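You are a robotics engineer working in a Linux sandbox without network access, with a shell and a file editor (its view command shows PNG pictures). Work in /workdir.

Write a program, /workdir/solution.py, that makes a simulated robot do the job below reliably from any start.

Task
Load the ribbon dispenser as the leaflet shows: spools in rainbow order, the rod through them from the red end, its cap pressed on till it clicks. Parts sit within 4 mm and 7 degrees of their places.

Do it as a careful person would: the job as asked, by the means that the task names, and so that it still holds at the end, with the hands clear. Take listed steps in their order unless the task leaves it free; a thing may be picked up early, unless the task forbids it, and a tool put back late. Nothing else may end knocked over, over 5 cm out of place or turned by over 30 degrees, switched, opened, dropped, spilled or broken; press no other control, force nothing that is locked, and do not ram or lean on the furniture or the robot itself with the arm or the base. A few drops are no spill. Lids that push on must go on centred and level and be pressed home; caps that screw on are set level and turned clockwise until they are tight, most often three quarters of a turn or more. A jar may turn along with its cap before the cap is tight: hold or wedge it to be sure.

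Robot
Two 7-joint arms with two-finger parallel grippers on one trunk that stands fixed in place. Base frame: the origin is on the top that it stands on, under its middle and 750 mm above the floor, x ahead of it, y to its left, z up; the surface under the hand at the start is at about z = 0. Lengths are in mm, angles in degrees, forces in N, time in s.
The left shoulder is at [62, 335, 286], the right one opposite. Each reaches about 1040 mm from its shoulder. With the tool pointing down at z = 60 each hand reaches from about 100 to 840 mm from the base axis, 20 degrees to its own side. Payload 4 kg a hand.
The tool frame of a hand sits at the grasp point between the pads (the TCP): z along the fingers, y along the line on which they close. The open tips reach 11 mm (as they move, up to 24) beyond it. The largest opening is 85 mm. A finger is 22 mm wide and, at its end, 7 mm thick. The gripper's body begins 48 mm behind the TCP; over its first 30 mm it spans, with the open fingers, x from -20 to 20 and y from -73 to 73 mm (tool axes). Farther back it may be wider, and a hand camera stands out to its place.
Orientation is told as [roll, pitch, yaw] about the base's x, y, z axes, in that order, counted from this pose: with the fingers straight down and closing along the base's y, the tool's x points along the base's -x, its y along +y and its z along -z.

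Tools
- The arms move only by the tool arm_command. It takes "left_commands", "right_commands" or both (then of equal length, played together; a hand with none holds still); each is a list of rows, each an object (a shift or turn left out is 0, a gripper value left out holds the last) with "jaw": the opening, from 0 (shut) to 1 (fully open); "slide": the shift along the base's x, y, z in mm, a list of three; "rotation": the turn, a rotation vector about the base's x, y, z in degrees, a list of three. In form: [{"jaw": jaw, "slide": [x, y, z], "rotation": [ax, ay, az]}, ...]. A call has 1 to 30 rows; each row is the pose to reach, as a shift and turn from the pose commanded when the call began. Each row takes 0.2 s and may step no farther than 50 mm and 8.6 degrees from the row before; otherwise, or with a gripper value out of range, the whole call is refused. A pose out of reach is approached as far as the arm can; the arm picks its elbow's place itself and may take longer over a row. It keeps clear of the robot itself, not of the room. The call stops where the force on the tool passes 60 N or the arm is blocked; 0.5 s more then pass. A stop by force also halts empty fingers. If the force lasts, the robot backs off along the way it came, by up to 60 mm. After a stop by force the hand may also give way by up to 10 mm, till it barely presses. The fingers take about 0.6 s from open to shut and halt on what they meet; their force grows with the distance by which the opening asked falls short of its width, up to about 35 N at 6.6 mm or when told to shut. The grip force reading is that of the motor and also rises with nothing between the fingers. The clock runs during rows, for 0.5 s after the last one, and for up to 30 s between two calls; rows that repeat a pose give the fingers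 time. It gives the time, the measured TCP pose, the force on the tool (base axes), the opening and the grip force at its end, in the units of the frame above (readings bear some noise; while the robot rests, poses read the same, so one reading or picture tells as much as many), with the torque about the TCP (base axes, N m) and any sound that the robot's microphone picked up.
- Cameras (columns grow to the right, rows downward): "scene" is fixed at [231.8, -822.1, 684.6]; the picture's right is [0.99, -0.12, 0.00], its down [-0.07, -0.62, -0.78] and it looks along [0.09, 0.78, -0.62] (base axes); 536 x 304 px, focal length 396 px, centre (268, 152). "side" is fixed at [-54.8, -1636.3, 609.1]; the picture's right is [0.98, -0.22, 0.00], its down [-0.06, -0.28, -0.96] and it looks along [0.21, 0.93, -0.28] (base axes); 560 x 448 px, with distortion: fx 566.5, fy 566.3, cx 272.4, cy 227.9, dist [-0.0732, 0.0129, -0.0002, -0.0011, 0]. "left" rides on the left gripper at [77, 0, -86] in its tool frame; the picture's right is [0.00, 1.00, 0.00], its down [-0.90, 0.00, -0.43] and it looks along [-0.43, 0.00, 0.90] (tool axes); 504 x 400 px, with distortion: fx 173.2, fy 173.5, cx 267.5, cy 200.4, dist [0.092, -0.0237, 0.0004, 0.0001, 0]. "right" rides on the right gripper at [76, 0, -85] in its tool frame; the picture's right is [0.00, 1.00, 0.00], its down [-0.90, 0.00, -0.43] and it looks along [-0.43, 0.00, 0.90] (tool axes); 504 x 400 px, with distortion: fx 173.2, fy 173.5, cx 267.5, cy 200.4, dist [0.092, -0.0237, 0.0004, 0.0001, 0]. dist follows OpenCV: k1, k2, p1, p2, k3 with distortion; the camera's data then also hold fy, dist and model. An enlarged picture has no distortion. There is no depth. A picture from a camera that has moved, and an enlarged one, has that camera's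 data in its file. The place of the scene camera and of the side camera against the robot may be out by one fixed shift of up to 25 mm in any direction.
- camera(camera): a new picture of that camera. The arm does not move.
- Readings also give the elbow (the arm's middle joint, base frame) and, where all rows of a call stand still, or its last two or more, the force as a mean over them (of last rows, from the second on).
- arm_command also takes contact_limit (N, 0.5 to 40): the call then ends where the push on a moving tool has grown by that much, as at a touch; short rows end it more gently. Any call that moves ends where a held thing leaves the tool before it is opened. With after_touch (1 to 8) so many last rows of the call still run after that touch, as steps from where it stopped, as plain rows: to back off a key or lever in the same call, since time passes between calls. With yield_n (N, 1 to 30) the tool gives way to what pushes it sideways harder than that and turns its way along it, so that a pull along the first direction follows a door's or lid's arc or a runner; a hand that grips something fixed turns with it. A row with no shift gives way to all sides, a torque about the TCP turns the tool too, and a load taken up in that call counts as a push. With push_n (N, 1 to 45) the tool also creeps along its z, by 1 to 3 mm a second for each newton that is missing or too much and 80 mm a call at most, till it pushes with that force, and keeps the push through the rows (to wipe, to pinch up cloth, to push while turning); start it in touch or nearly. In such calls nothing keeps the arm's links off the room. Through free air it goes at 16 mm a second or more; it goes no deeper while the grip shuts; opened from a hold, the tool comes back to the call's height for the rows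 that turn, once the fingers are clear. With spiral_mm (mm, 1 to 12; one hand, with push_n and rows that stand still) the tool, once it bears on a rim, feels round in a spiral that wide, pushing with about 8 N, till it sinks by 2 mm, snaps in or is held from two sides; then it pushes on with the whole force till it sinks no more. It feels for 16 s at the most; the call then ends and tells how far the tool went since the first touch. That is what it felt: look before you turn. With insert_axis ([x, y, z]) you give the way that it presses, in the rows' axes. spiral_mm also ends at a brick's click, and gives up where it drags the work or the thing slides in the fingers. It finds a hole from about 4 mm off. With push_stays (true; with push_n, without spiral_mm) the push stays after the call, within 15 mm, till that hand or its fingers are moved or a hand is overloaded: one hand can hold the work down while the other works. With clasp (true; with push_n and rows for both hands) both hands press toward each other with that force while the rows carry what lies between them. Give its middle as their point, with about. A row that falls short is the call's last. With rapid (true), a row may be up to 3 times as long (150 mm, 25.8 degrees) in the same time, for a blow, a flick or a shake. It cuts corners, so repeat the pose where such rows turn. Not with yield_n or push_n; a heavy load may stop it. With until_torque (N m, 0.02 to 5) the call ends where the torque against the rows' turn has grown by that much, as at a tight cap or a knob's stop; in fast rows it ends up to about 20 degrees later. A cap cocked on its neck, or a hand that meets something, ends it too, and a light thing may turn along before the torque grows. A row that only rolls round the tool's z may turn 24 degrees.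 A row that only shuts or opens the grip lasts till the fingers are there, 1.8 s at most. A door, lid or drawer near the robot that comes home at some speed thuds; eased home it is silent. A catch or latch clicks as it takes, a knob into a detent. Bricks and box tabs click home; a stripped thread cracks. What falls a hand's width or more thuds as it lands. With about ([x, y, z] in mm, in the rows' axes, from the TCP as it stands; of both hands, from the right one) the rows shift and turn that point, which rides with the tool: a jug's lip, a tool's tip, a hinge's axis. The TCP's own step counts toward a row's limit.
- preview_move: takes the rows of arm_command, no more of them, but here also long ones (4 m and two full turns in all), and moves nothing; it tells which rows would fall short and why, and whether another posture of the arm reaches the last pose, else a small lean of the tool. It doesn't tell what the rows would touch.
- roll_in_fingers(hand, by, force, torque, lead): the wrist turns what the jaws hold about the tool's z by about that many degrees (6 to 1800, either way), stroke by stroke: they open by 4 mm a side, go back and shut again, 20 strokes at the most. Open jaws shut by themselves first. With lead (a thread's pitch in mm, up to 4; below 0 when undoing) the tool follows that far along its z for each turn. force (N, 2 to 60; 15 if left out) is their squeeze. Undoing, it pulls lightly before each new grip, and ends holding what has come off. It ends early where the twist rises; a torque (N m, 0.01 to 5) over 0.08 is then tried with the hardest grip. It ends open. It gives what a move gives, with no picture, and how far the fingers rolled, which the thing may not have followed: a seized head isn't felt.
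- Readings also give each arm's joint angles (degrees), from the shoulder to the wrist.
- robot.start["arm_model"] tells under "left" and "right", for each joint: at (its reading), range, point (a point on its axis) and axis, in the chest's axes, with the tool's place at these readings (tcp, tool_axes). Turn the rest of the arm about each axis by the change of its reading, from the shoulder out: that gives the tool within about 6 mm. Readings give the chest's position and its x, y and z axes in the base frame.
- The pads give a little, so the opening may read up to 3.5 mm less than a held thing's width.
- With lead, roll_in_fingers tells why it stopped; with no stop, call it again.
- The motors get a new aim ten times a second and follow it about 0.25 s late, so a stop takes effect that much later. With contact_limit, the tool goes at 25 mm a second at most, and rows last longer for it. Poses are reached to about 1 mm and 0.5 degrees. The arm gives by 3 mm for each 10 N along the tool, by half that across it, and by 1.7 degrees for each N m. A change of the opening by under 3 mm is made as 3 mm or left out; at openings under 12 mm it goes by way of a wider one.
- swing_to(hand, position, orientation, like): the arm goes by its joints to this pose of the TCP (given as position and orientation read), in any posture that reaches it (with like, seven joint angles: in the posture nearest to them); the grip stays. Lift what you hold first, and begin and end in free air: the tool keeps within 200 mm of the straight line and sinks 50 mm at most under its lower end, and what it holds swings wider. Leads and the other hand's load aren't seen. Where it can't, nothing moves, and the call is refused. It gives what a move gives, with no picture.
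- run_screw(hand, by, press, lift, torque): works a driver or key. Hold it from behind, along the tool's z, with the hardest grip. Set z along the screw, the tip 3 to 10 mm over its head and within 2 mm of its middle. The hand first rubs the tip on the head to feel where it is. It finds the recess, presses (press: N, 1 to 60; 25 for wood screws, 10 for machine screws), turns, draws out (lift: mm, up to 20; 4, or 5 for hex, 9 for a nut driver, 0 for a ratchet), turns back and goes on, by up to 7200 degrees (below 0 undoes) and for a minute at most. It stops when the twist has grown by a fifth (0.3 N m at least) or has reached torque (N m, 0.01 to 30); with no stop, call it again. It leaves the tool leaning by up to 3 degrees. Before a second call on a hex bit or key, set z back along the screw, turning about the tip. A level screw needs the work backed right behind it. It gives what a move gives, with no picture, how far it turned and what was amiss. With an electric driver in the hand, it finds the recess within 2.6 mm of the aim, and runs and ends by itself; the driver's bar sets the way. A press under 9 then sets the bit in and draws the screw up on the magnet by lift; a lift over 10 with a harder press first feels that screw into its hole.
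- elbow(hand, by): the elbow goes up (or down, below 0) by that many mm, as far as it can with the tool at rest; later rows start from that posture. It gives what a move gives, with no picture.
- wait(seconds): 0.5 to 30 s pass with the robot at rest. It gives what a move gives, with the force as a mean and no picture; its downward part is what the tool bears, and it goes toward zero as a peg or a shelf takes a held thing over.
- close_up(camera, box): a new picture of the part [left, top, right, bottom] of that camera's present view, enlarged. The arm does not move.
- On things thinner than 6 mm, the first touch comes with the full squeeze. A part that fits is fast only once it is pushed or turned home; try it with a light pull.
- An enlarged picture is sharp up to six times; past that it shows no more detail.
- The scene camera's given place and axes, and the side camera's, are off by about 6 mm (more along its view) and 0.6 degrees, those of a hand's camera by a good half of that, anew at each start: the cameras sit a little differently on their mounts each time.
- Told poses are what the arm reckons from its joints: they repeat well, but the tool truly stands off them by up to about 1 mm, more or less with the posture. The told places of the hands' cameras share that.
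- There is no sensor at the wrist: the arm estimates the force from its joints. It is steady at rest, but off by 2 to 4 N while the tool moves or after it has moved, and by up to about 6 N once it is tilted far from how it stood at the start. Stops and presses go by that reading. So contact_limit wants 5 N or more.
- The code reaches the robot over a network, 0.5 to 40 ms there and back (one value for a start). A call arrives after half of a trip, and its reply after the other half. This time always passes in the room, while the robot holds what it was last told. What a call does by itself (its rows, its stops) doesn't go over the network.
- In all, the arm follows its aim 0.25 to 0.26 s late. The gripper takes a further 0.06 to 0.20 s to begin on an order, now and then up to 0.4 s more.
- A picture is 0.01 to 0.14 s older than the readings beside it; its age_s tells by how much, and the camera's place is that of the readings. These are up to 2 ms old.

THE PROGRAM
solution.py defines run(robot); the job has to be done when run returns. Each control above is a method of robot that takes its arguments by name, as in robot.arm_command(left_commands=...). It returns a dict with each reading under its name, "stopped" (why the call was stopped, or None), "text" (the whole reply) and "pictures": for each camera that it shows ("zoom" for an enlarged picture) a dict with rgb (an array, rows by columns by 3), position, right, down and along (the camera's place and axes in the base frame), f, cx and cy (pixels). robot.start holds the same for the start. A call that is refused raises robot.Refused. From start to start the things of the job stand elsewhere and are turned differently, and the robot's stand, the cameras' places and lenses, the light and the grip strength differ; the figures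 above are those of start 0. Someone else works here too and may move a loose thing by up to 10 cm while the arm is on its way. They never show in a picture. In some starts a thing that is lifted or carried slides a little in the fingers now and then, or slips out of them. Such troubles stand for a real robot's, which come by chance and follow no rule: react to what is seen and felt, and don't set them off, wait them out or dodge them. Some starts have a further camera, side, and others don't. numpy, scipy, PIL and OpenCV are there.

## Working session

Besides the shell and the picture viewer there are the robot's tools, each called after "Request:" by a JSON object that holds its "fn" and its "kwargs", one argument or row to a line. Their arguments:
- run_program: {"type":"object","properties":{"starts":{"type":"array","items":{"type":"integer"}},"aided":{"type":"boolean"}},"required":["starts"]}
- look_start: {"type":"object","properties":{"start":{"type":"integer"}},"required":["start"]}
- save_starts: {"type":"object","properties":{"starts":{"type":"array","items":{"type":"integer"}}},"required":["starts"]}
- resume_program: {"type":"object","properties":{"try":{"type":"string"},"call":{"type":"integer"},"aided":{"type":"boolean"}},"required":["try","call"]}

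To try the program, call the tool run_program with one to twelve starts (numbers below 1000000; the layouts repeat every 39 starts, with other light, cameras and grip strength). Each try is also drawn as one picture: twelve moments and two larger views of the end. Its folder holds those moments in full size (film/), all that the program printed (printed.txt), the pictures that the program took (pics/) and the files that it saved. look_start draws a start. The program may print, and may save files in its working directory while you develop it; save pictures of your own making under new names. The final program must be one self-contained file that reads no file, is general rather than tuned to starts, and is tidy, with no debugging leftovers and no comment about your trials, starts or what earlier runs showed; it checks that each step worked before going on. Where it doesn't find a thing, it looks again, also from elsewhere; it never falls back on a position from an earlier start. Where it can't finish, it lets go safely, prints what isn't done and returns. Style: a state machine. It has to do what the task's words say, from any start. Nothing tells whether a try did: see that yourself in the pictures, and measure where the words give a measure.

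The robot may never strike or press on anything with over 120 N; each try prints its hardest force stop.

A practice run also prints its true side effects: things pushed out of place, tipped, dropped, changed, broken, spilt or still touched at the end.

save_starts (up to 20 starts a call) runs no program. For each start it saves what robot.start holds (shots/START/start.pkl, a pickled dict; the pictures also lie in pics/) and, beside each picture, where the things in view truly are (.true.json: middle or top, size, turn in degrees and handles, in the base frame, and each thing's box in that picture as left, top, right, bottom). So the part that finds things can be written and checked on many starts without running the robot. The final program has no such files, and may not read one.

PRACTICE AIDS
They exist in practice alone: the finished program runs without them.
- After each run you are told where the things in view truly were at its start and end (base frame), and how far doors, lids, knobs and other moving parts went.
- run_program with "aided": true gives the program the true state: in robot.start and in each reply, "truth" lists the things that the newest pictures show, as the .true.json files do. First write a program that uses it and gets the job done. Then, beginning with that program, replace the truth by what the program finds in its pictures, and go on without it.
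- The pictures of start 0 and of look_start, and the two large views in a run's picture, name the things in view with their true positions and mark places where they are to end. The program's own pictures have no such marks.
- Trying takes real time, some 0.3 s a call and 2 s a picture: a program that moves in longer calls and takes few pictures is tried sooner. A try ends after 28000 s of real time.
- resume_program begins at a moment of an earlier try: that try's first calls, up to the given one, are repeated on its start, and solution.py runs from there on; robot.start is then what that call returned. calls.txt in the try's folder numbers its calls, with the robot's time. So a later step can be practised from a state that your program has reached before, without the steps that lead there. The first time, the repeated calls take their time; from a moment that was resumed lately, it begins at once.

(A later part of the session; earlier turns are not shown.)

View /workdir/runs/034_start409/film.png

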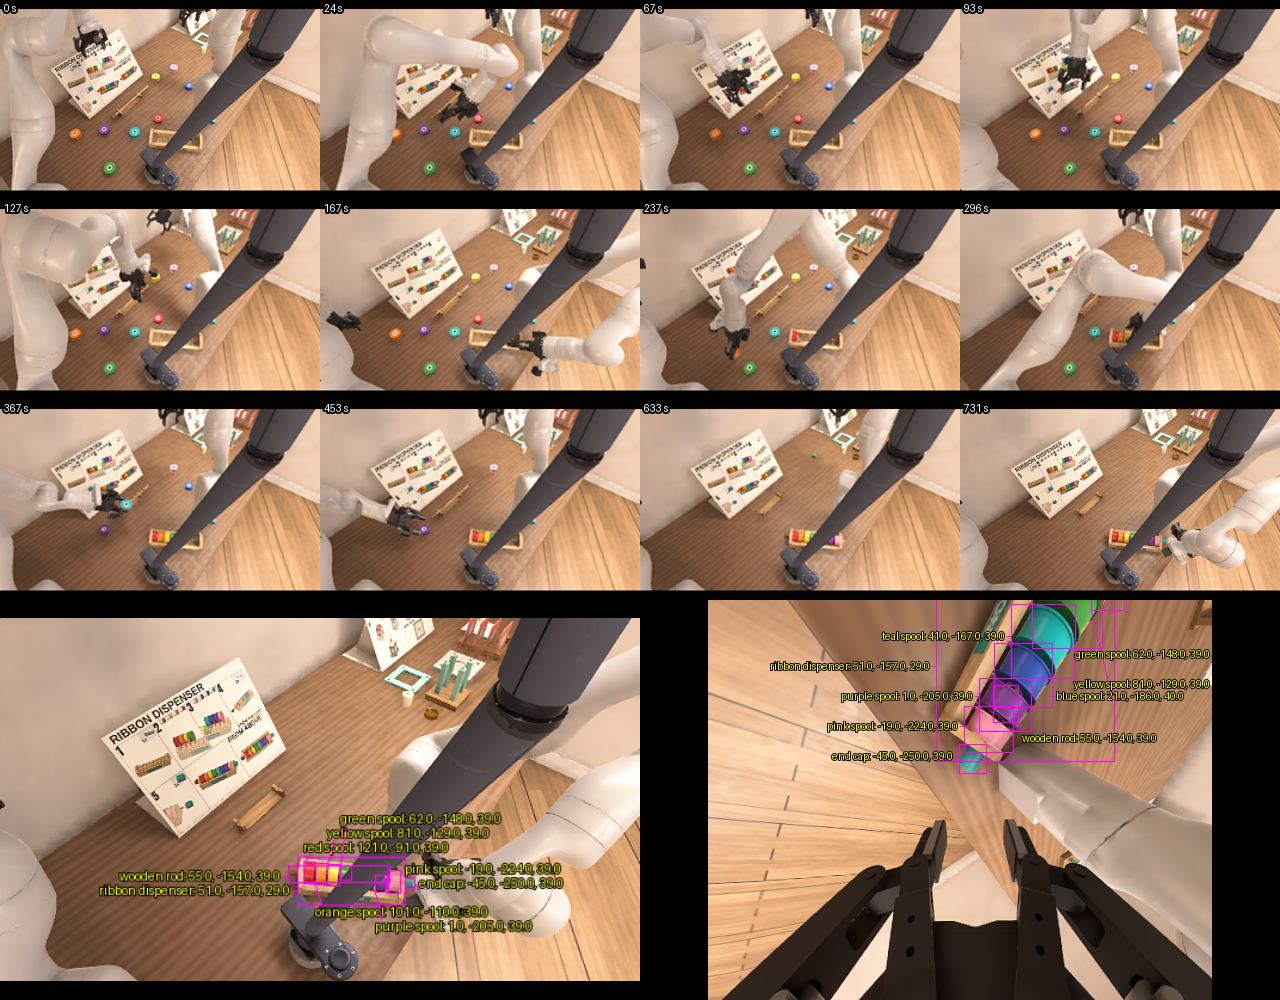

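Request:
{"fn": "run_program", "kwargs": {
  "starts": [412,413,414,415,416,417,418,419,420,421,422,423]
}}

```text
start 412: the program ran to its end; ended at 469 s after 265 calls; force stops 0; side effects: none; picture: runs/035_start412/film.png
truly, at the start (base frame, mm): ribbon dispenser middle [288.0, -154.0, 29.0], turned -76.0 degrees; red spool middle [335.0, -508.0, 11.0], turned -164.0 degrees; orange spool middle [341.0, 106.0, 11.0], turned 103.0 degrees; yellow spool middle [456.0, -333.0, 11.0], turned 149.0 degrees; green spool middle [283.0, 164.0, 11.0], turned -153.0 degrees; teal spool middle [474.0, 202.0, 11.0], turned -41.0 degrees; blue spool middle [177.0, -295.0, 11.0], turned 30.0 degrees; purple spool middle [194.0, 135.0, 11.0], turned 172.0 degrees; pink spool middle [478.0, -549.0, 11.0], turned 64.0 degrees; wooden rod middle [400.0, -126.0, 28.0], turned -166.0 degrees; end cap middle [383.0, -428.0, 13.0], turned -140.0 degrees; rod rest middle [396.0, -111.0, 15.0], turned -76.0 degrees; leaflet middle [592.0, -77.0, 133.0], turned -76.0 degrees
truly, at the end (base frame, mm): ribbon dispenser middle [286.0, -155.0, 29.0], turned -75.0 degrees; red spool middle [261.0, -63.0, 39.0], turned -165.0 degrees; orange spool middle [268.0, -89.0, 39.0], turned 15.0 degrees; yellow spool middle [276.0, -116.0, 39.0], turned -165.0 degrees; green spool middle [283.0, -143.0, 39.0], turned -165.0 degrees; teal spool middle [290.0, -169.0, 39.0], turned -165.0 degrees; blue spool middle [297.0, -195.0, 40.0], turned 15.0 degrees; purple spool middle [304.0, -222.0, 39.0], turned 15.0 degrees; pink spool middle [311.0, -249.0, 39.0], turned -165.0 degrees; wooden rod middle [284.0, -150.0, 39.0], turned -165.0 degrees; end cap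 middle [320.0, -285.0, 39.0], turned 15.0 degrees; rod rest middle [396.0, -111.0, 15.0], turned -76.0 degrees; leaflet middle [592.0, -77.0, 133.0], turned -76.0 degrees; flameless candle middle [501.0, -780.0, 32.0], turned -79.0 degrees
Done: the spools are in rainbow order, the rod is through them and its cap is on.

start 413: the program ran to its end; ended at 468 s after 258 calls; force stops 0; side effects: none; picture: runs/035_start413/film.png
truly, at the start (base frame, mm): ribbon dispenser middle [284.0, 3.0, 29.0], turned -90.0 degrees; red spool middle [486.0, -294.0, 11.0], turned -83.0 degrees; orange spool middle [465.0, 269.0, 11.0], turned 63.0 degrees; yellow spool middle [195.0, -350.0, 11.0], turned -97.0 degrees; green spool middle [290.0, 378.0, 11.0], turned 154.0 degrees; teal spool middle [322.0, 264.0, 11.0], turned 124.0 degrees; blue spool middle [358.0, -294.0, 11.0], turned -31.0 degrees; purple spool middle [157.0, 153.0, 11.0], turned 113.0 degrees; pink spool middle [308.0, -215.0, 11.0], turned -80.0 degrees; wooden rod middle [399.0, 3.0, 28.0], turned 180.0 degrees; end cap middle [238.0, -244.0, 13.0], turned -57.0 degrees; leaflet middle [597.0, 2.0, 133.0], turned -90.0 degrees; rod rest middle [399.0, 18.0, 15.0], turned -90.0 degrees
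truly, at the end (base frame, mm): ribbon dispenser middle [285.0, 4.0, 29.0], turned -91.0 degrees; red spool middle [287.0, 100.0, 39.0], turned 179.0 degrees; orange spool middle [286.0, 73.0, 39.0], turned -1.0 degrees; yellow spool middle [286.0, 45.0, 39.0], turned -1.0 degrees; green spool middle [286.0, 18.0, 39.0], turned 179.0 degrees; teal spool middle [285.0, -10.0, 39.0], turned 179.0 degrees; blue spool middle [285.0, -38.0, 39.0], turned -1.0 degrees; purple spool middle [284.0, -65.0, 40.0], turned -1.0 degrees; pink spool middle [284.0, -93.0, 39.0], turned 179.0 degrees; wooden rod middle [286.0, 9.0, 39.0], turned 179.0 degrees; end cap middle [284.0, -130.0, 39.0], turned -1.0 degrees; rod rest middle [399.0, 18.0, 15.0], turned -90.0 degrees; leaflet middle [597.0, 2.0, 133.0], turned -90.0 degrees; candle cup middle [402.0, -658.0, 9.0], turned -79.0 degrees; flameless candle middle [501.0, -639.0, 32.0], turned -79.0 degrees; corner post middle [397.0, -761.0, 80.0], turned -79.0 degrees
Done: the spools are in rainbow order, the rod is through them and its cap is on.

start 414: the program ran to its end; ended at 483 s after 292 calls; force stops 0; side effects: none; picture: runs/035_start414/film.png
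truly, at the start (base frame, mm): ribbon dispenser middle [494.0, 98.0, 29.0], turned -164.0 degrees; red spool middle [410.0, 218.0, 11.0], turned 65.0 degrees; orange spool middle [889.0, 180.0, 11.0], turned -134.0 degrees; yellow spool middle [111.0, 8.0, 11.0], turned 160.0 degrees; green spool middle [752.0, 312.0, 11.0], turned 117.0 degrees; teal spool middle [936.0, 95.0, 11.0], turned 26.0 degrees; blue spool middle [228.0, -94.0, 11.0], turned -74.0 degrees; purple spool middle [704.0, 140.0, 11.0], turned -67.0 degrees; pink spool middle [268.0, 4.0, 11.0], turned 107.0 degrees; wooden rod middle [526.0, -14.0, 28.0], turned 106.0 degrees; end cap middle [330.0, 173.0, 13.0], turned 118.0 degrees; leaflet middle [580.0, -204.0, 133.0], turned -164.0 degrees; rod rest middle [540.0, -9.0, 15.0], turned -164.0 degrees
truly, at the end (base frame, mm): ribbon dispenser middle [492.0, 94.0, 29.0], turned -165.0 degrees; red spool middle [585.0, 118.0, 39.0], turned 105.0 degrees; orange spool middle [558.0, 112.0, 39.0], turned 105.0 degrees; yellow spool middle [532.0, 105.0, 39.0], turned 105.0 degrees; green spool middle [505.0, 97.0, 39.0], turned -75.0 degrees; teal spool middle [478.0, 91.0, 39.0], turned -75.0 degrees; blue spool middle [451.0, 83.0, 39.0], turned -75.0 degrees; purple spool middle [425.0, 77.0, 39.0], turned 105.0 degrees; pink spool middle [398.0, 69.0, 39.0], turned -75.0 degrees; wooden rod middle [497.0, 96.0, 39.0], turned -75.0 degrees; end cap middle [362.0, 61.0, 39.0], turned 105.0 degrees; rod rest middle [540.0, -9.0, 15.0], turned -164.0 degrees; leaflet middle [580.0, -204.0, 133.0], turned -164.0 degrees
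fetch (red): stopped in row 4 (left hand): the held thing left the tool; the commanded pose is now the measured one
seat (pink): stopped (left hand): the held thing left the tool; the commanded pose is now the measured one
Done: the spools are in rainbow order, the rod is through them and its cap is on.

start 415: the program ran to its end; ended at 482 s after 270 calls; force stops 0; side effects: none; picture: runs/035_start415/film.png
truly, at the start (base frame, mm): ribbon dispenser middle [268.0, -148.0, 29.0], turned -85.0 degrees; red spool middle [394.0, -377.0, 11.0], turned -129.0 degrees; orange spool middle [303.0, 238.0, 11.0], turned -48.0 degrees; yellow spool middle [234.0, -487.0, 11.0], turned -69.0 degrees; green spool middle [169.0, 22.0, 11.0], turned -169.0 degrees; teal spool middle [155.0, 149.0, 11.0], turned 135.0 degrees; blue spool middle [299.0, -563.0, 11.0], turned -166.0 degrees; purple spool middle [324.0, 41.0, 11.0], turned -105.0 degrees; pink spool middle [463.0, -463.0, 11.0], turned 121.0 degrees; wooden rod middle [383.0, -138.0, 28.0], turned -175.0 degrees; end cap middle [166.0, -290.0, 13.0], turned 135.0 degrees; leaflet middle [580.0, -119.0, 133.0], turned -85.0 degrees; rod rest middle [381.0, -123.0, 15.0], turned -85.0 degrees; flameless candle middle [465.0, -816.0, 32.0], turned -79.0 degrees
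truly, at the end (base frame, mm): ribbon dispenser middle [268.0, -149.0, 29.0], turned -85.0 degrees; red spool middle [259.0, -54.0, 39.0], turned -175.0 degrees; orange spool middle [261.0, -81.0, 39.0], turned 5.0 degrees; yellow spool middle [264.0, -109.0, 39.0], turned 5.0 degrees; green spool middle [266.0, -136.0, 39.0], turned -175.0 degrees; teal spool middle [269.0, -163.0, 40.0], turned 5.0 degrees; blue spool middle [272.0, -190.0, 39.0], turned 5.0 degrees; purple spool middle [274.0, -218.0, 39.0], turned -175.0 degrees; pink spool middle [277.0, -245.0, 39.0], turned 5.0 degrees; wooden rod middle [267.0, -144.0, 39.0], turned -175.0 degrees; end cap middle [280.0, -283.0, 39.0], turned -175.0 degrees; rod rest middle [381.0, -123.0, 15.0], turned -85.0 degrees; leaflet middle [580.0, -119.0, 133.0], turned -85.0 degrees; burner cap middle [252.0, 651.0, 185.0], turned -79.0 degrees
Done: the spools are in rainbow order, the rod is through them and its cap is on.

start 416: the program ran to its end; ended at 491 s after 287 calls; force stops 0; side effects: none; picture: runs/035_start416/film.png
truly, at the start (base frame, mm): ribbon dispenser middle [494.0, 119.0, 29.0], turned -162.0 degrees; red spool middle [254.0, 94.0, 11.0], turned -120.0 degrees; orange spool middle [772.0, 166.0, 11.0], turned 27.0 degrees; yellow spool middle [78.0, 94.0, 11.0], turned -75.0 degrees; green spool middle [396.0, 216.0, 11.0], turned 131.0 degrees; teal spool middle [820.0, 91.0, 11.0], turned -170.0 degrees; blue spool middle [271.0, 253.0, 11.0], turned -20.0 degrees; purple spool middle [638.0, 272.0, 11.0], turned -150.0 degrees; pink spool middle [176.0, -58.0, 11.0], turned -146.0 degrees; wooden rod middle [530.0, 9.0, 28.0], turned 108.0 degrees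; end cap middle [314.0, 128.0, 13.0], turned -4.0 degrees; rod rest middle [544.0, 14.0, 15.0], turned -162.0 degrees; leaflet middle [592.0, -179.0, 133.0], turned -162.0 degrees
truly, at the end (base frame, mm): ribbon dispenser middle [495.0, 117.0, 29.0], turned -162.0 degrees; red spool middle [586.0, 147.0, 39.0], turned -72.0 degrees; orange spool middle [560.0, 138.0, 39.0], turned -72.0 degrees; yellow spool middle [534.0, 130.0, 39.0], turned -72.0 degrees; green spool middle [507.0, 121.0, 39.0], turned 108.0 degrees; teal spool middle [481.0, 113.0, 39.0], turned 108.0 degrees; blue spool middle [455.0, 104.0, 39.0], turned -72.0 degrees; purple spool middle [429.0, 95.0, 39.0], turned 108.0 degrees; pink spool middle [402.0, 87.0, 39.0], turned -72.0 degrees; wooden rod middle [500.0, 118.0, 39.0], turned -72.0 degrees; end cap middle [367.0, 75.0, 39.0], turned 108.0 degrees; rod rest middle [544.0, 14.0, 15.0], turned -162.0 degrees; leaflet middle [592.0, -179.0, 133.0], turned -162.0 degrees
Done: the spools are in rainbow order, the rod is through them and its cap is on.

start 417: the program ran to its end; ended at 451 s after 269 calls; force stops 0; side effects: none; picture: runs/035_start417/film.png
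truly, at the start (base frame, mm): ribbon dispenser middle [539.0, 115.0, 29.0], turned -166.0 degrees; red spool middle [621.0, 275.0, 11.0], turned 45.0 degrees; orange spool middle [735.0, 102.0, 11.0], turned -123.0 degrees; yellow spool middle [210.0, 266.0, 11.0], turned -131.0 degrees; green spool middle [798.0, 15.0, 11.0], turned 46.0 degrees; teal spool middle [855.0, 178.0, 11.0], turned -61.0 degrees; blue spool middle [292.0, 188.0, 11.0], turned -30.0 degrees; purple spool middle [745.0, 253.0, 11.0], turned 170.0 degrees; pink spool middle [351.0, 10.0, 11.0], turned 177.0 degrees; wooden rod middle [566.0, 3.0, 28.0], turned 104.0 degrees; end cap middle [222.0, 45.0, 13.0], turned -155.0 degrees; leaflet middle [613.0, -190.0, 133.0], turned -166.0 degrees; rod rest middle [580.0, 7.0, 15.0], turned -166.0 degrees
truly, at the end (base frame, mm): ribbon dispenser middle [452.0, 151.0, 29.0], turned -122.0 degrees; red spool middle [502.0, 233.0, 39.0], turned -32.0 degrees; orange spool middle [488.0, 210.0, 39.0], turned 148.0 degrees; yellow spool middle [473.0, 186.0, 39.0], turned -32.0 degrees; green spool middle [459.0, 163.0, 39.0], turned -32.0 degrees; teal spool middle [445.0, 140.0, 39.0], turned 148.0 degrees; blue spool middle [430.0, 116.0, 39.0], turned -32.0 degrees; purple spool middle [415.0, 93.0, 39.0], turned 148.0 degrees; pink spool middle [400.0, 69.0, 39.0], turned 148.0 degrees; wooden rod middle [454.0, 156.0, 39.0], turned 148.0 degrees; end cap middle [380.0, 38.0, 39.0], turned -32.0 degrees; rod rest middle [580.0, 7.0, 15.0], turned -166.0 degrees; leaflet middle [613.0, -190.0, 133.0], turned -166.0 degrees
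Done: the spools are in rainbow order, the rod is through them and its cap is on.

start 418: the program ran to its end; ended at 494 s after 286 calls; force stops 0; side effects: none; picture: runs/035_start418/film.png
truly, at the start (base frame, mm): ribbon dispenser middle [250.0, -73.0, 29.0], turned 124.0 degrees; red spool middle [374.0, -284.0, 11.0], turned 130.0 degrees; orange spool middle [309.0, 213.0, 11.0], turned -159.0 degrees; yellow spool middle [151.0, -263.0, 11.0], turned -10.0 degrees; green spool middle [241.0, 123.0, 11.0], turned 8.0 degrees; teal spool middle [451.0, 356.0, 11.0], turned 27.0 degrees; blue spool middle [238.0, -217.0, 11.0], turned -156.0 degrees; purple spool middle [110.0, 201.0, 11.0], turned 84.0 degrees; pink spool middle [586.0, -285.0, 11.0], turned 117.0 degrees; wooden rod middle [435.0, -18.0, 28.0], turned -162.0 degrees; end cap middle [415.0, -212.0, 13.0], turned -88.0 degrees; leaflet middle [624.0, 43.0, 133.0], turned -72.0 degrees; rod rest middle [430.0, -4.0, 15.0], turned -72.0 degrees; flameless candle middle [501.0, -639.0, 32.0], turned -79.0 degrees; candle cup middle [402.0, -658.0, 9.0], turned -79.0 degrees; corner post middle [456.0, -749.0, 80.0], turned 11.0 degrees
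truly, at the end (base frame, mm): ribbon dispenser middle [252.0, -73.0, 29.0], turned 124.0 degrees; red spool middle [305.0, -153.0, 39.0], turned -146.0 degrees; orange spool middle [290.0, -130.0, 39.0], turned -146.0 degrees; yellow spool middle [274.0, -107.0, 39.0], turned -146.0 degrees; green spool middle [259.0, -84.0, 39.0], turned 34.0 degrees; teal spool middle [244.0, -62.0, 39.0], turned 34.0 degrees; blue spool middle [229.0, -40.0, 39.0], turned -146.0 degrees; purple spool middle [213.0, -16.0, 39.0], turned 34.0 degrees; pink spool middle [197.0, 7.0, 39.0], turned 34.0 degrees; wooden rod middle [255.0, -77.0, 39.0], turned -146.0 degrees; end cap middle [177.0, 38.0, 39.0], turned -146.0 degrees; rod rest middle [430.0, -4.0, 15.0], turned -72.0 degrees; leaflet middle [624.0, 43.0, 133.0], turned -72.0 degrees; burner cap middle [287.0, 828.0, 185.0], turned -79.0 degrees
Done: the spools are in rainbow order, the rod is through them and its cap is on.

start 419: the program ran to its end; ended at 515 s after 282 calls; force stops 0; side effects: none; picture: runs/035_start419/film.png
truly, at the start (base frame, mm): ribbon dispenser middle [334.0, -157.0, 29.0], turned -78.0 degrees; red spool middle [541.0, -350.0, 11.0], turned -59.0 degrees; orange spool middle [474.0, 230.0, 11.0], turned -23.0 degrees; yellow spool middle [277.0, -334.0, 11.0], turned -66.0 degrees; green spool middle [154.0, 25.0, 11.0], turned 164.0 degrees; teal spool middle [147.0, 196.0, 11.0], turned 6.0 degrees; blue spool middle [442.0, -329.0, 11.0], turned -10.0 degrees; purple spool middle [327.0, 136.0, 11.0], turned -20.0 degrees; pink spool middle [385.0, -551.0, 11.0], turned 41.0 degrees; wooden rod middle [447.0, -133.0, 28.0], turned -168.0 degrees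; end cap middle [381.0, -452.0, 13.0], turned 95.0 degrees; leaflet middle [641.0, -92.0, 133.0], turned -78.0 degrees; rod rest middle [443.0, -119.0, 15.0], turned -78.0 degrees; flameless candle middle [500.0, -780.0, 32.0], turned -79.0 degrees; candle cup middle [402.0, -799.0, 9.0], turned -79.0 degrees
truly, at the end (base frame, mm): ribbon dispenser middle [333.0, -156.0, 29.0], turned -77.0 degrees; red spool middle [311.0, -63.0, 39.0], turned -167.0 degrees; orange spool middle [317.0, -90.0, 39.0], turned -167.0 degrees; yellow spool middle [323.0, -117.0, 39.0], turned -167.0 degrees; green spool middle [330.0, -144.0, 39.0], turned -167.0 degrees; teal spool middle [336.0, -170.0, 40.0], turned -167.0 degrees; blue spool middle [342.0, -197.0, 39.0], turned 13.0 degrees; purple spool middle [348.0, -224.0, 39.0], turned -167.0 degrees; pink spool middle [355.0, -251.0, 39.0], turned -167.0 degrees; wooden rod middle [331.0, -151.0, 39.0], turned -167.0 degrees; end cap middle [363.0, -287.0, 39.0], turned -167.0 degrees; rod rest middle [443.0, -119.0, 15.0], turned -78.0 degrees; leaflet middle [641.0, -92.0, 133.0], turned -78.0 degrees; burner cap middle [288.0, 686.0, 185.0], turned -79.0 degrees
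Done: the spools are in rainbow order, the rod is through them and its cap is on.

start 420: the program ran to its end; ended at 461 s after 258 calls; force stops 0; side effects: none; picture: runs/035_start420/film.png
truly, at the start (base frame, mm): ribbon dispenser middle [325.0, -83.0, 29.0], turned -75.0 degrees; red spool middle [199.0, -205.0, 11.0], turned -58.0 degrees; orange spool middle [117.0, 234.0, 11.0], turned 73.0 degrees; yellow spool middle [360.0, -435.0, 11.0], turned 125.0 degrees; green spool middle [176.0, 50.0, 11.0], turned -45.0 degrees; teal spool middle [234.0, 172.0, 11.0], turned -115.0 degrees; blue spool middle [278.0, -249.0, 11.0], turned 158.0 degrees; purple spool middle [332.0, 288.0, 11.0], turned -4.0 degrees; pink spool middle [458.0, -330.0, 11.0], turned 43.0 degrees; wooden rod middle [437.0, -52.0, 28.0], turned -164.0 degrees; end cap middle [378.0, -301.0, 13.0], turned -20.0 degrees; leaflet middle [627.0, 1.0, 133.0], turned -75.0 degrees; flameless candle middle [500.0, -710.0, 32.0], turned -79.0 degrees; candle cup middle [402.0, -729.0, 9.0], turned -79.0 degrees; rod rest middle [432.0, -38.0, 15.0], turned -75.0 degrees; corner post middle [456.0, -820.0, 80.0], turned 11.0 degrees
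truly, at the end (base frame, mm): ribbon dispenser middle [323.0, -82.0, 29.0], turned -74.0 degrees; red spool middle [296.0, 10.0, 39.0], turned 16.0 degrees; orange spool middle [304.0, -17.0, 39.0], turned -164.0 degrees; yellow spool middle [312.0, -43.0, 39.0], turned -164.0 degrees; green spool middle [319.0, -69.0, 40.0], turned -164.0 degrees; teal spool middle [327.0, -96.0, 39.0], turned 16.0 degrees; blue spool middle [335.0, -123.0, 39.0], turned 16.0 degrees; purple spool middle [343.0, -149.0, 39.0], turned -164.0 degrees; pink spool middle [351.0, -176.0, 39.0], turned 16.0 degrees; wooden rod middle [321.0, -78.0, 39.0], turned -164.0 degrees; end cap middle [360.0, -211.0, 39.0], turned -164.0 degrees; rod rest middle [432.0, -38.0, 15.0], turned -75.0 degrees; leaflet middle [627.0, 1.0, 133.0], turned -75.0 degrees; flameless candle middle [500.0, -710.0, 32.0], turned -79.0 degrees; candle cup middle [402.0, -729.0, 9.0], turned -79.0 degrees; corner post middle [456.0, -820.0, 80.0], turned 11.0 degrees
Done: the spools are in rainbow order, the rod is through them and its cap is on.

start 421: the program ran to its end; ended at 470 s after 263 calls; force stops 0; side effects: none; picture: runs/035_start421/film.png
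truly, at the start (base frame, mm): ribbon dispenser middle [312.0, -156.0, 29.0], turned -79.0 degrees; red spool middle [365.0, -567.0, 11.0], turned 118.0 degrees; orange spool middle [444.0, 137.0, 11.0], turned 88.0 degrees; yellow spool middle [252.0, -530.0, 11.0], turned -131.0 degrees; green spool middle [196.0, 1.0, 11.0], turned 62.0 degrees; teal spool middle [242.0, 89.0, 11.0], turned 42.0 degrees; blue spool middle [252.0, -315.0, 11.0], turned 129.0 degrees; purple spool middle [237.0, 207.0, 11.0], turned 135.0 degrees; pink spool middle [411.0, -410.0, 11.0], turned -97.0 degrees; wooden rod middle [425.0, -134.0, 28.0], turned -169.0 degrees; end cap middle [92.0, -177.0, 13.0], turned -22.0 degrees; leaflet middle [620.0, -97.0, 133.0], turned -79.0 degrees; rod rest middle [422.0, -120.0, 15.0], turned -79.0 degrees; flameless candle middle [500.0, -780.0, 32.0], turned -79.0 degrees; candle cup middle [402.0, -799.0, 9.0], turned -79.0 degrees; corner post middle [456.0, -891.0, 80.0], turned 11.0 degrees
truly, at the end (base frame, mm): ribbon dispenser middle [313.0, -154.0, 29.0], turned -80.0 degrees; red spool middle [296.0, -60.0, 39.0], turned -170.0 degrees; orange spool middle [301.0, -87.0, 39.0], turned -170.0 degrees; yellow spool middle [306.0, -114.0, 39.0], turned -170.0 degrees; green spool middle [311.0, -141.0, 39.0], turned 10.0 degrees; teal spool middle [316.0, -169.0, 39.0], turned -170.0 degrees; blue spool middle [321.0, -195.0, 40.0], turned 10.0 degrees; purple spool middle [325.0, -222.0, 40.0], turned 10.0 degrees; pink spool middle [330.0, -249.0, 39.0], turned 10.0 degrees; wooden rod middle [312.0, -149.0, 39.0], turned -170.0 degrees; end cap middle [337.0, -286.0, 39.0], turned 10.0 degrees; rod rest middle [423.0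, -119.0, 15.0], turned -79.0 degrees; leaflet middle [620.0, -97.0, 133.0], turned -79.0 degrees
Done: the spools are in rainbow order, the rod is through them and its cap is on.

start 422: the program ran to its end; ended at 464 s after 277 calls; force stops 0; side effects: none; picture: runs/035_start422/film.png
truly, at the start (base frame, mm): ribbon dispenser middle [330.0, -141.0, 29.0], turned -79.0 degrees; red spool middle [265.0, -420.0, 11.0], turned -51.0 degrees; orange spool middle [342.0, 211.0, 11.0], turned 160.0 degrees; yellow spool middle [398.0, -561.0, 11.0], turned 16.0 degrees; green spool middle [326.0, 91.0, 11.0], turned 43.0 degrees; teal spool middle [408.0, 116.0, 11.0], turned 142.0 degrees; blue spool middle [205.0, -254.0, 11.0], turned -170.0 degrees; purple spool middle [211.0, 163.0, 11.0], turned -78.0 degrees; pink spool middle [525.0, -341.0, 11.0], turned 141.0 degrees; wooden rod middle [444.0, -119.0, 28.0], turned -169.0 degrees; end cap middle [437.0, -401.0, 13.0], turned -96.0 degrees; leaflet middle [638.0, -81.0, 133.0], turned -79.0 degrees; rod rest middle [440.0, -104.0, 15.0], turned -79.0 degrees; flameless candle middle [501.0, -780.0, 32.0], turned -79.0 degrees
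truly, at the end (base frame, mm): ribbon dispenser middle [330.0, -153.0, 29.0], turned -78.0 degrees; red spool middle [309.0, -60.0, 39.0], turned 12.0 degrees; orange spool middle [315.0, -86.0, 39.0], turned -168.0 degrees; yellow spool middle [321.0, -114.0, 39.0], turned 12.0 degrees; green spool middle [327.0, -140.0, 39.0], turned -168.0 degrees; teal spool middle [333.0, -167.0, 39.0], turned 12.0 degrees; blue spool middle [339.0, -194.0, 39.0], turned -168.0 degrees; purple spool middle [345.0, -221.0, 40.0], turned -168.0 degrees; pink spool middle [351.0, -248.0, 40.0], turned -168.0 degrees; wooden rod middle [329.0, -148.0, 39.0], turned -167.0 degrees; end cap middle [359.0, -284.0, 39.0], turned 12.0 degrees; rod rest middle [441.0, -104.0, 15.0], turned -80.0 degrees; leaflet middle [638.0, -81.0, 133.0], turned -79.0 degrees; flameless candle middle [501.0, -780.0, 32.0], turned -79.0 degrees
Done: the spools are in rainbow order, the rod is through them and its cap is on.

start 423: the program ran to its end; ended at 458 s after 272 calls; force stops 0; side effects: none; picture: runs/035_start423/film.png
truly, at the start (base frame, mm): ribbon dispenser middle [504.0, 105.0, 29.0], turned -166.0 degrees; red spool middle [102.0, 120.0, 11.0], turned -152.0 degrees; orange spool middle [735.0, 372.0, 11.0], turned 10.0 degrees; yellow spool middle [127.0, -43.0, 11.0], turned 139.0 degrees; green spool middle [613.0, 286.0, 11.0], turned -154.0 degrees; teal spool middle [710.0, 100.0, 11.0], turned -157.0 degrees; blue spool middle [203.0, 324.0, 11.0], turned 60.0 degrees; purple spool middle [799.0, 148.0, 11.0], turned 137.0 degrees; pink spool middle [278.0, 109.0, 11.0], turned 137.0 degrees; wooden rod middle [531.0, -8.0, 28.0],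 turned 104.0 degrees; end cap middle [303.0, 41.0, 13.0], turned 132.0 degrees; rod rest middle [546.0, -4.0, 15.0], turned -166.0 degrees; leaflet middle [579.0, -200.0, 133.0], turned -166.0 degrees
truly, at the end (base frame, mm): ribbon dispenser middle [448.0, 152.0, 29.0], turned -120.0 degrees; red spool middle [496.0, 235.0, 39.0], turned -30.0 degrees; orange spool middle [482.0, 212.0, 39.0], turned 150.0 degrees; yellow spool middle [469.0, 187.0, 39.0], turned 150.0 degrees; green spool middle [455.0, 163.0, 39.0], turned -30.0 degrees; teal spool middle [441.0, 140.0, 40.0], turned 150.0 degrees; blue spool middle [428.0, 116.0, 40.0], turned 150.0 degrees; purple spool middle [414.0, 92.0, 39.0], turned -30.0 degrees; pink spool middle [401.0, 68.0, 39.0], turned -30.0 degrees; wooden rod middle [451.0, 157.0, 39.0], turned 150.0 degrees; end cap middle [382.0, 35.0, 39.0], turned -30.0 degrees; rod rest middle [546.0, -4.0, 15.0], turned -167.0 degrees; leaflet middle [579.0, -200.0, 133.0], turned -166.0 degrees
Done: the spools are in rainbow order, the rod is through them and its cap is on.
```

```bash
cd /workdir && cat > tmp/end035.py <<'EOF'
import numpy as np
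D={
412:((286,-155,-75),[(261,-63,39,-165),(268,-89,39,15),(276,-116,39,-165),(283,-143,39,-165),(290,-169,39,-165),(297,-195,40,15),(304,-222,39,15),(311,-249,39,-165),(284,-150,39,-165),(320,-285,39,15)]),
413:((285,4,-91),[(287,100,39,179),(286,73,39,-1),(286,45,39,-1),(286,18,39,179),(285,-10,39,179),(285,-38,39,-1),(284,-65,40,-1),(284,-93,39,179),(286,9,39,179),(284,-130,39,-1)]),
414:((492,94,-165),[(585,118,39,105),(558,112,39,105),(532,105,39,105),(505,97,39,-75),(478,91,39,-75),(451,83,39,-75),(425,77,39,105),(398,69,39,-75),(497,96,39,-75),(362,61,39,105)]),
415:((268,-149,-85),[(259,-54,39,-175),(261,-81,39,5),(264,-109,39,5),(266,-136,39,-175),(269,-163,40,5),(272,-190,39,5),(274,-218,39,-175),(277,-245,39,5),(267,-144,39,-175),(280,-283,39,-175)]),
416:((495,117,-162),[(586,147,39,-72),(560,138,39,-72),(534,130,39,-72),(507,121,39,108),(481,113,39,108),(455,104,39,-72),(429,95,39,108),(402,87,39,-72),(500,118,39,-72),(367,75,39,108)]),
417:((452,151,-122),[(502,233,39,-32),(488,210,39,148),(473,186,39,-32),(459,163,39,-32),(445,140,39,148),(430,116,39,-32),(415,93,39,148),(400,69,39,148),(454,156,39,148),(380,38,39,-32)]),
418:((252,-73,124),[(305,-153,39,-146),(290,-130,39,-146),(274,-107,39,-146),(259,-84,39,34),(244,-62,39,34),(229,-40,39,-146),(213,-16,39,34),(197,7,39,34),(255,-77,39,-146),(177,38,39,-146)]),
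419:((333,-156,-77),[(311,-63,39,-167),(317,-90,39,-167),(323,-117,39,-167),(330,-144,39,-167),(336,-170,40,-167),(342,-197,39,13),(348,-224,39,-167),(355,-251,39,-167),(331,-151,39,-167),(363,-287,39,-167)]),
420:((323,-82,-74),[(296,10,39,16),(304,-17,39,-164),(312,-43,39,-164),(319,-69,40,-164),(327,-96,39,16),(335,-123,39,16),(343,-149,39,-164),(351,-176,39,16),(321,-78,39,-164),(360,-211,39,-164)]),
421:((313,-154,-80),[(296,-60,39,-170),(301,-87,39,-170),(306,-114,39,-170),(311,-141,39,10),(316,-169,39,-170),(321,-195,40,10),(325,-222,40,10),(330,-249,39,10),(312,-149,39,-170),(337,-286,39,10)]),
422:((330,-153,-78),[(309,-60,39,12),(315,-86,39,-168),(321,-114,39,12),(327,-140,39,-168),(333,-167,39,12),(339,-194,39,-168),(345,-221,40,-168),(351,-248,40,-168),(329,-148,39,-167),(359,-284,39,12)]),
423:((448,152,-120),[(496,235,39,-30),(482,212,39,150),(469,187,39,150),(455,163,39,-30),(441,140,40,150),(428,116,40,150),(414,92,39,-30),(401,68,39,-30),(451,157,39,150),(382,35,39,-30)]),
}
EOF
sed -n '/^for s/,$p' tmp/end025.py >> tmp/end035.py; python tmp/end035.py
```

```text
412 spool max off 1.4 rod -5.3 -0.6 cap 134.4 -0.8 rod->cap 139.7 turn 0.0
413 spool max off 1.1 rod -5.0 0.9 cap 134.0 1.3 rod->cap 139.0 turn 0.0
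414 spool max off 1.2 rod -5.3 -0.6 cap 134.1 -1.8 rod->cap 139.5 turn 0.0
415 spool max off 1.2 rod -5.1 -0.6 cap 134.5 0.3 rod->cap 139.6 turn 0.0
416 spool max off 1.5 rod -5.1 0.6 cap 134.7 0.4 rod->cap 139.8 turn 0.0
417 spool max off 1.1 rod -5.3 -1.0 cap 134.0 -1.2 rod->cap 139.3 turn 0.0
418 spool max off 1.2 rod -5.0 -0.3 cap 134.0 0.1 rod->cap 139.0 turn 0.0
419 spool max off 1.4 rod -5.3 -0.8 cap 134.4 -0.2 rod->cap 139.7 turn 0.0
420 spool max off 2.1 rod -4.4 -0.8 cap 134.2 0.0 rod->cap 138.6 turn 0.0
421 spool max off 1.6 rod -5.1 -0.1 cap 134.2 0.7 rod->cap 139.3 turn 0.0
422 spool max off 1.6 rod -5.1 0.1 cap 134.2 1.1 rod->cap 139.3 turn 1.0
423 spool max off 1.3 rod -5.8 0.1 cap 134.3 1.3 rod->cap 140.2 turn 0.0
```

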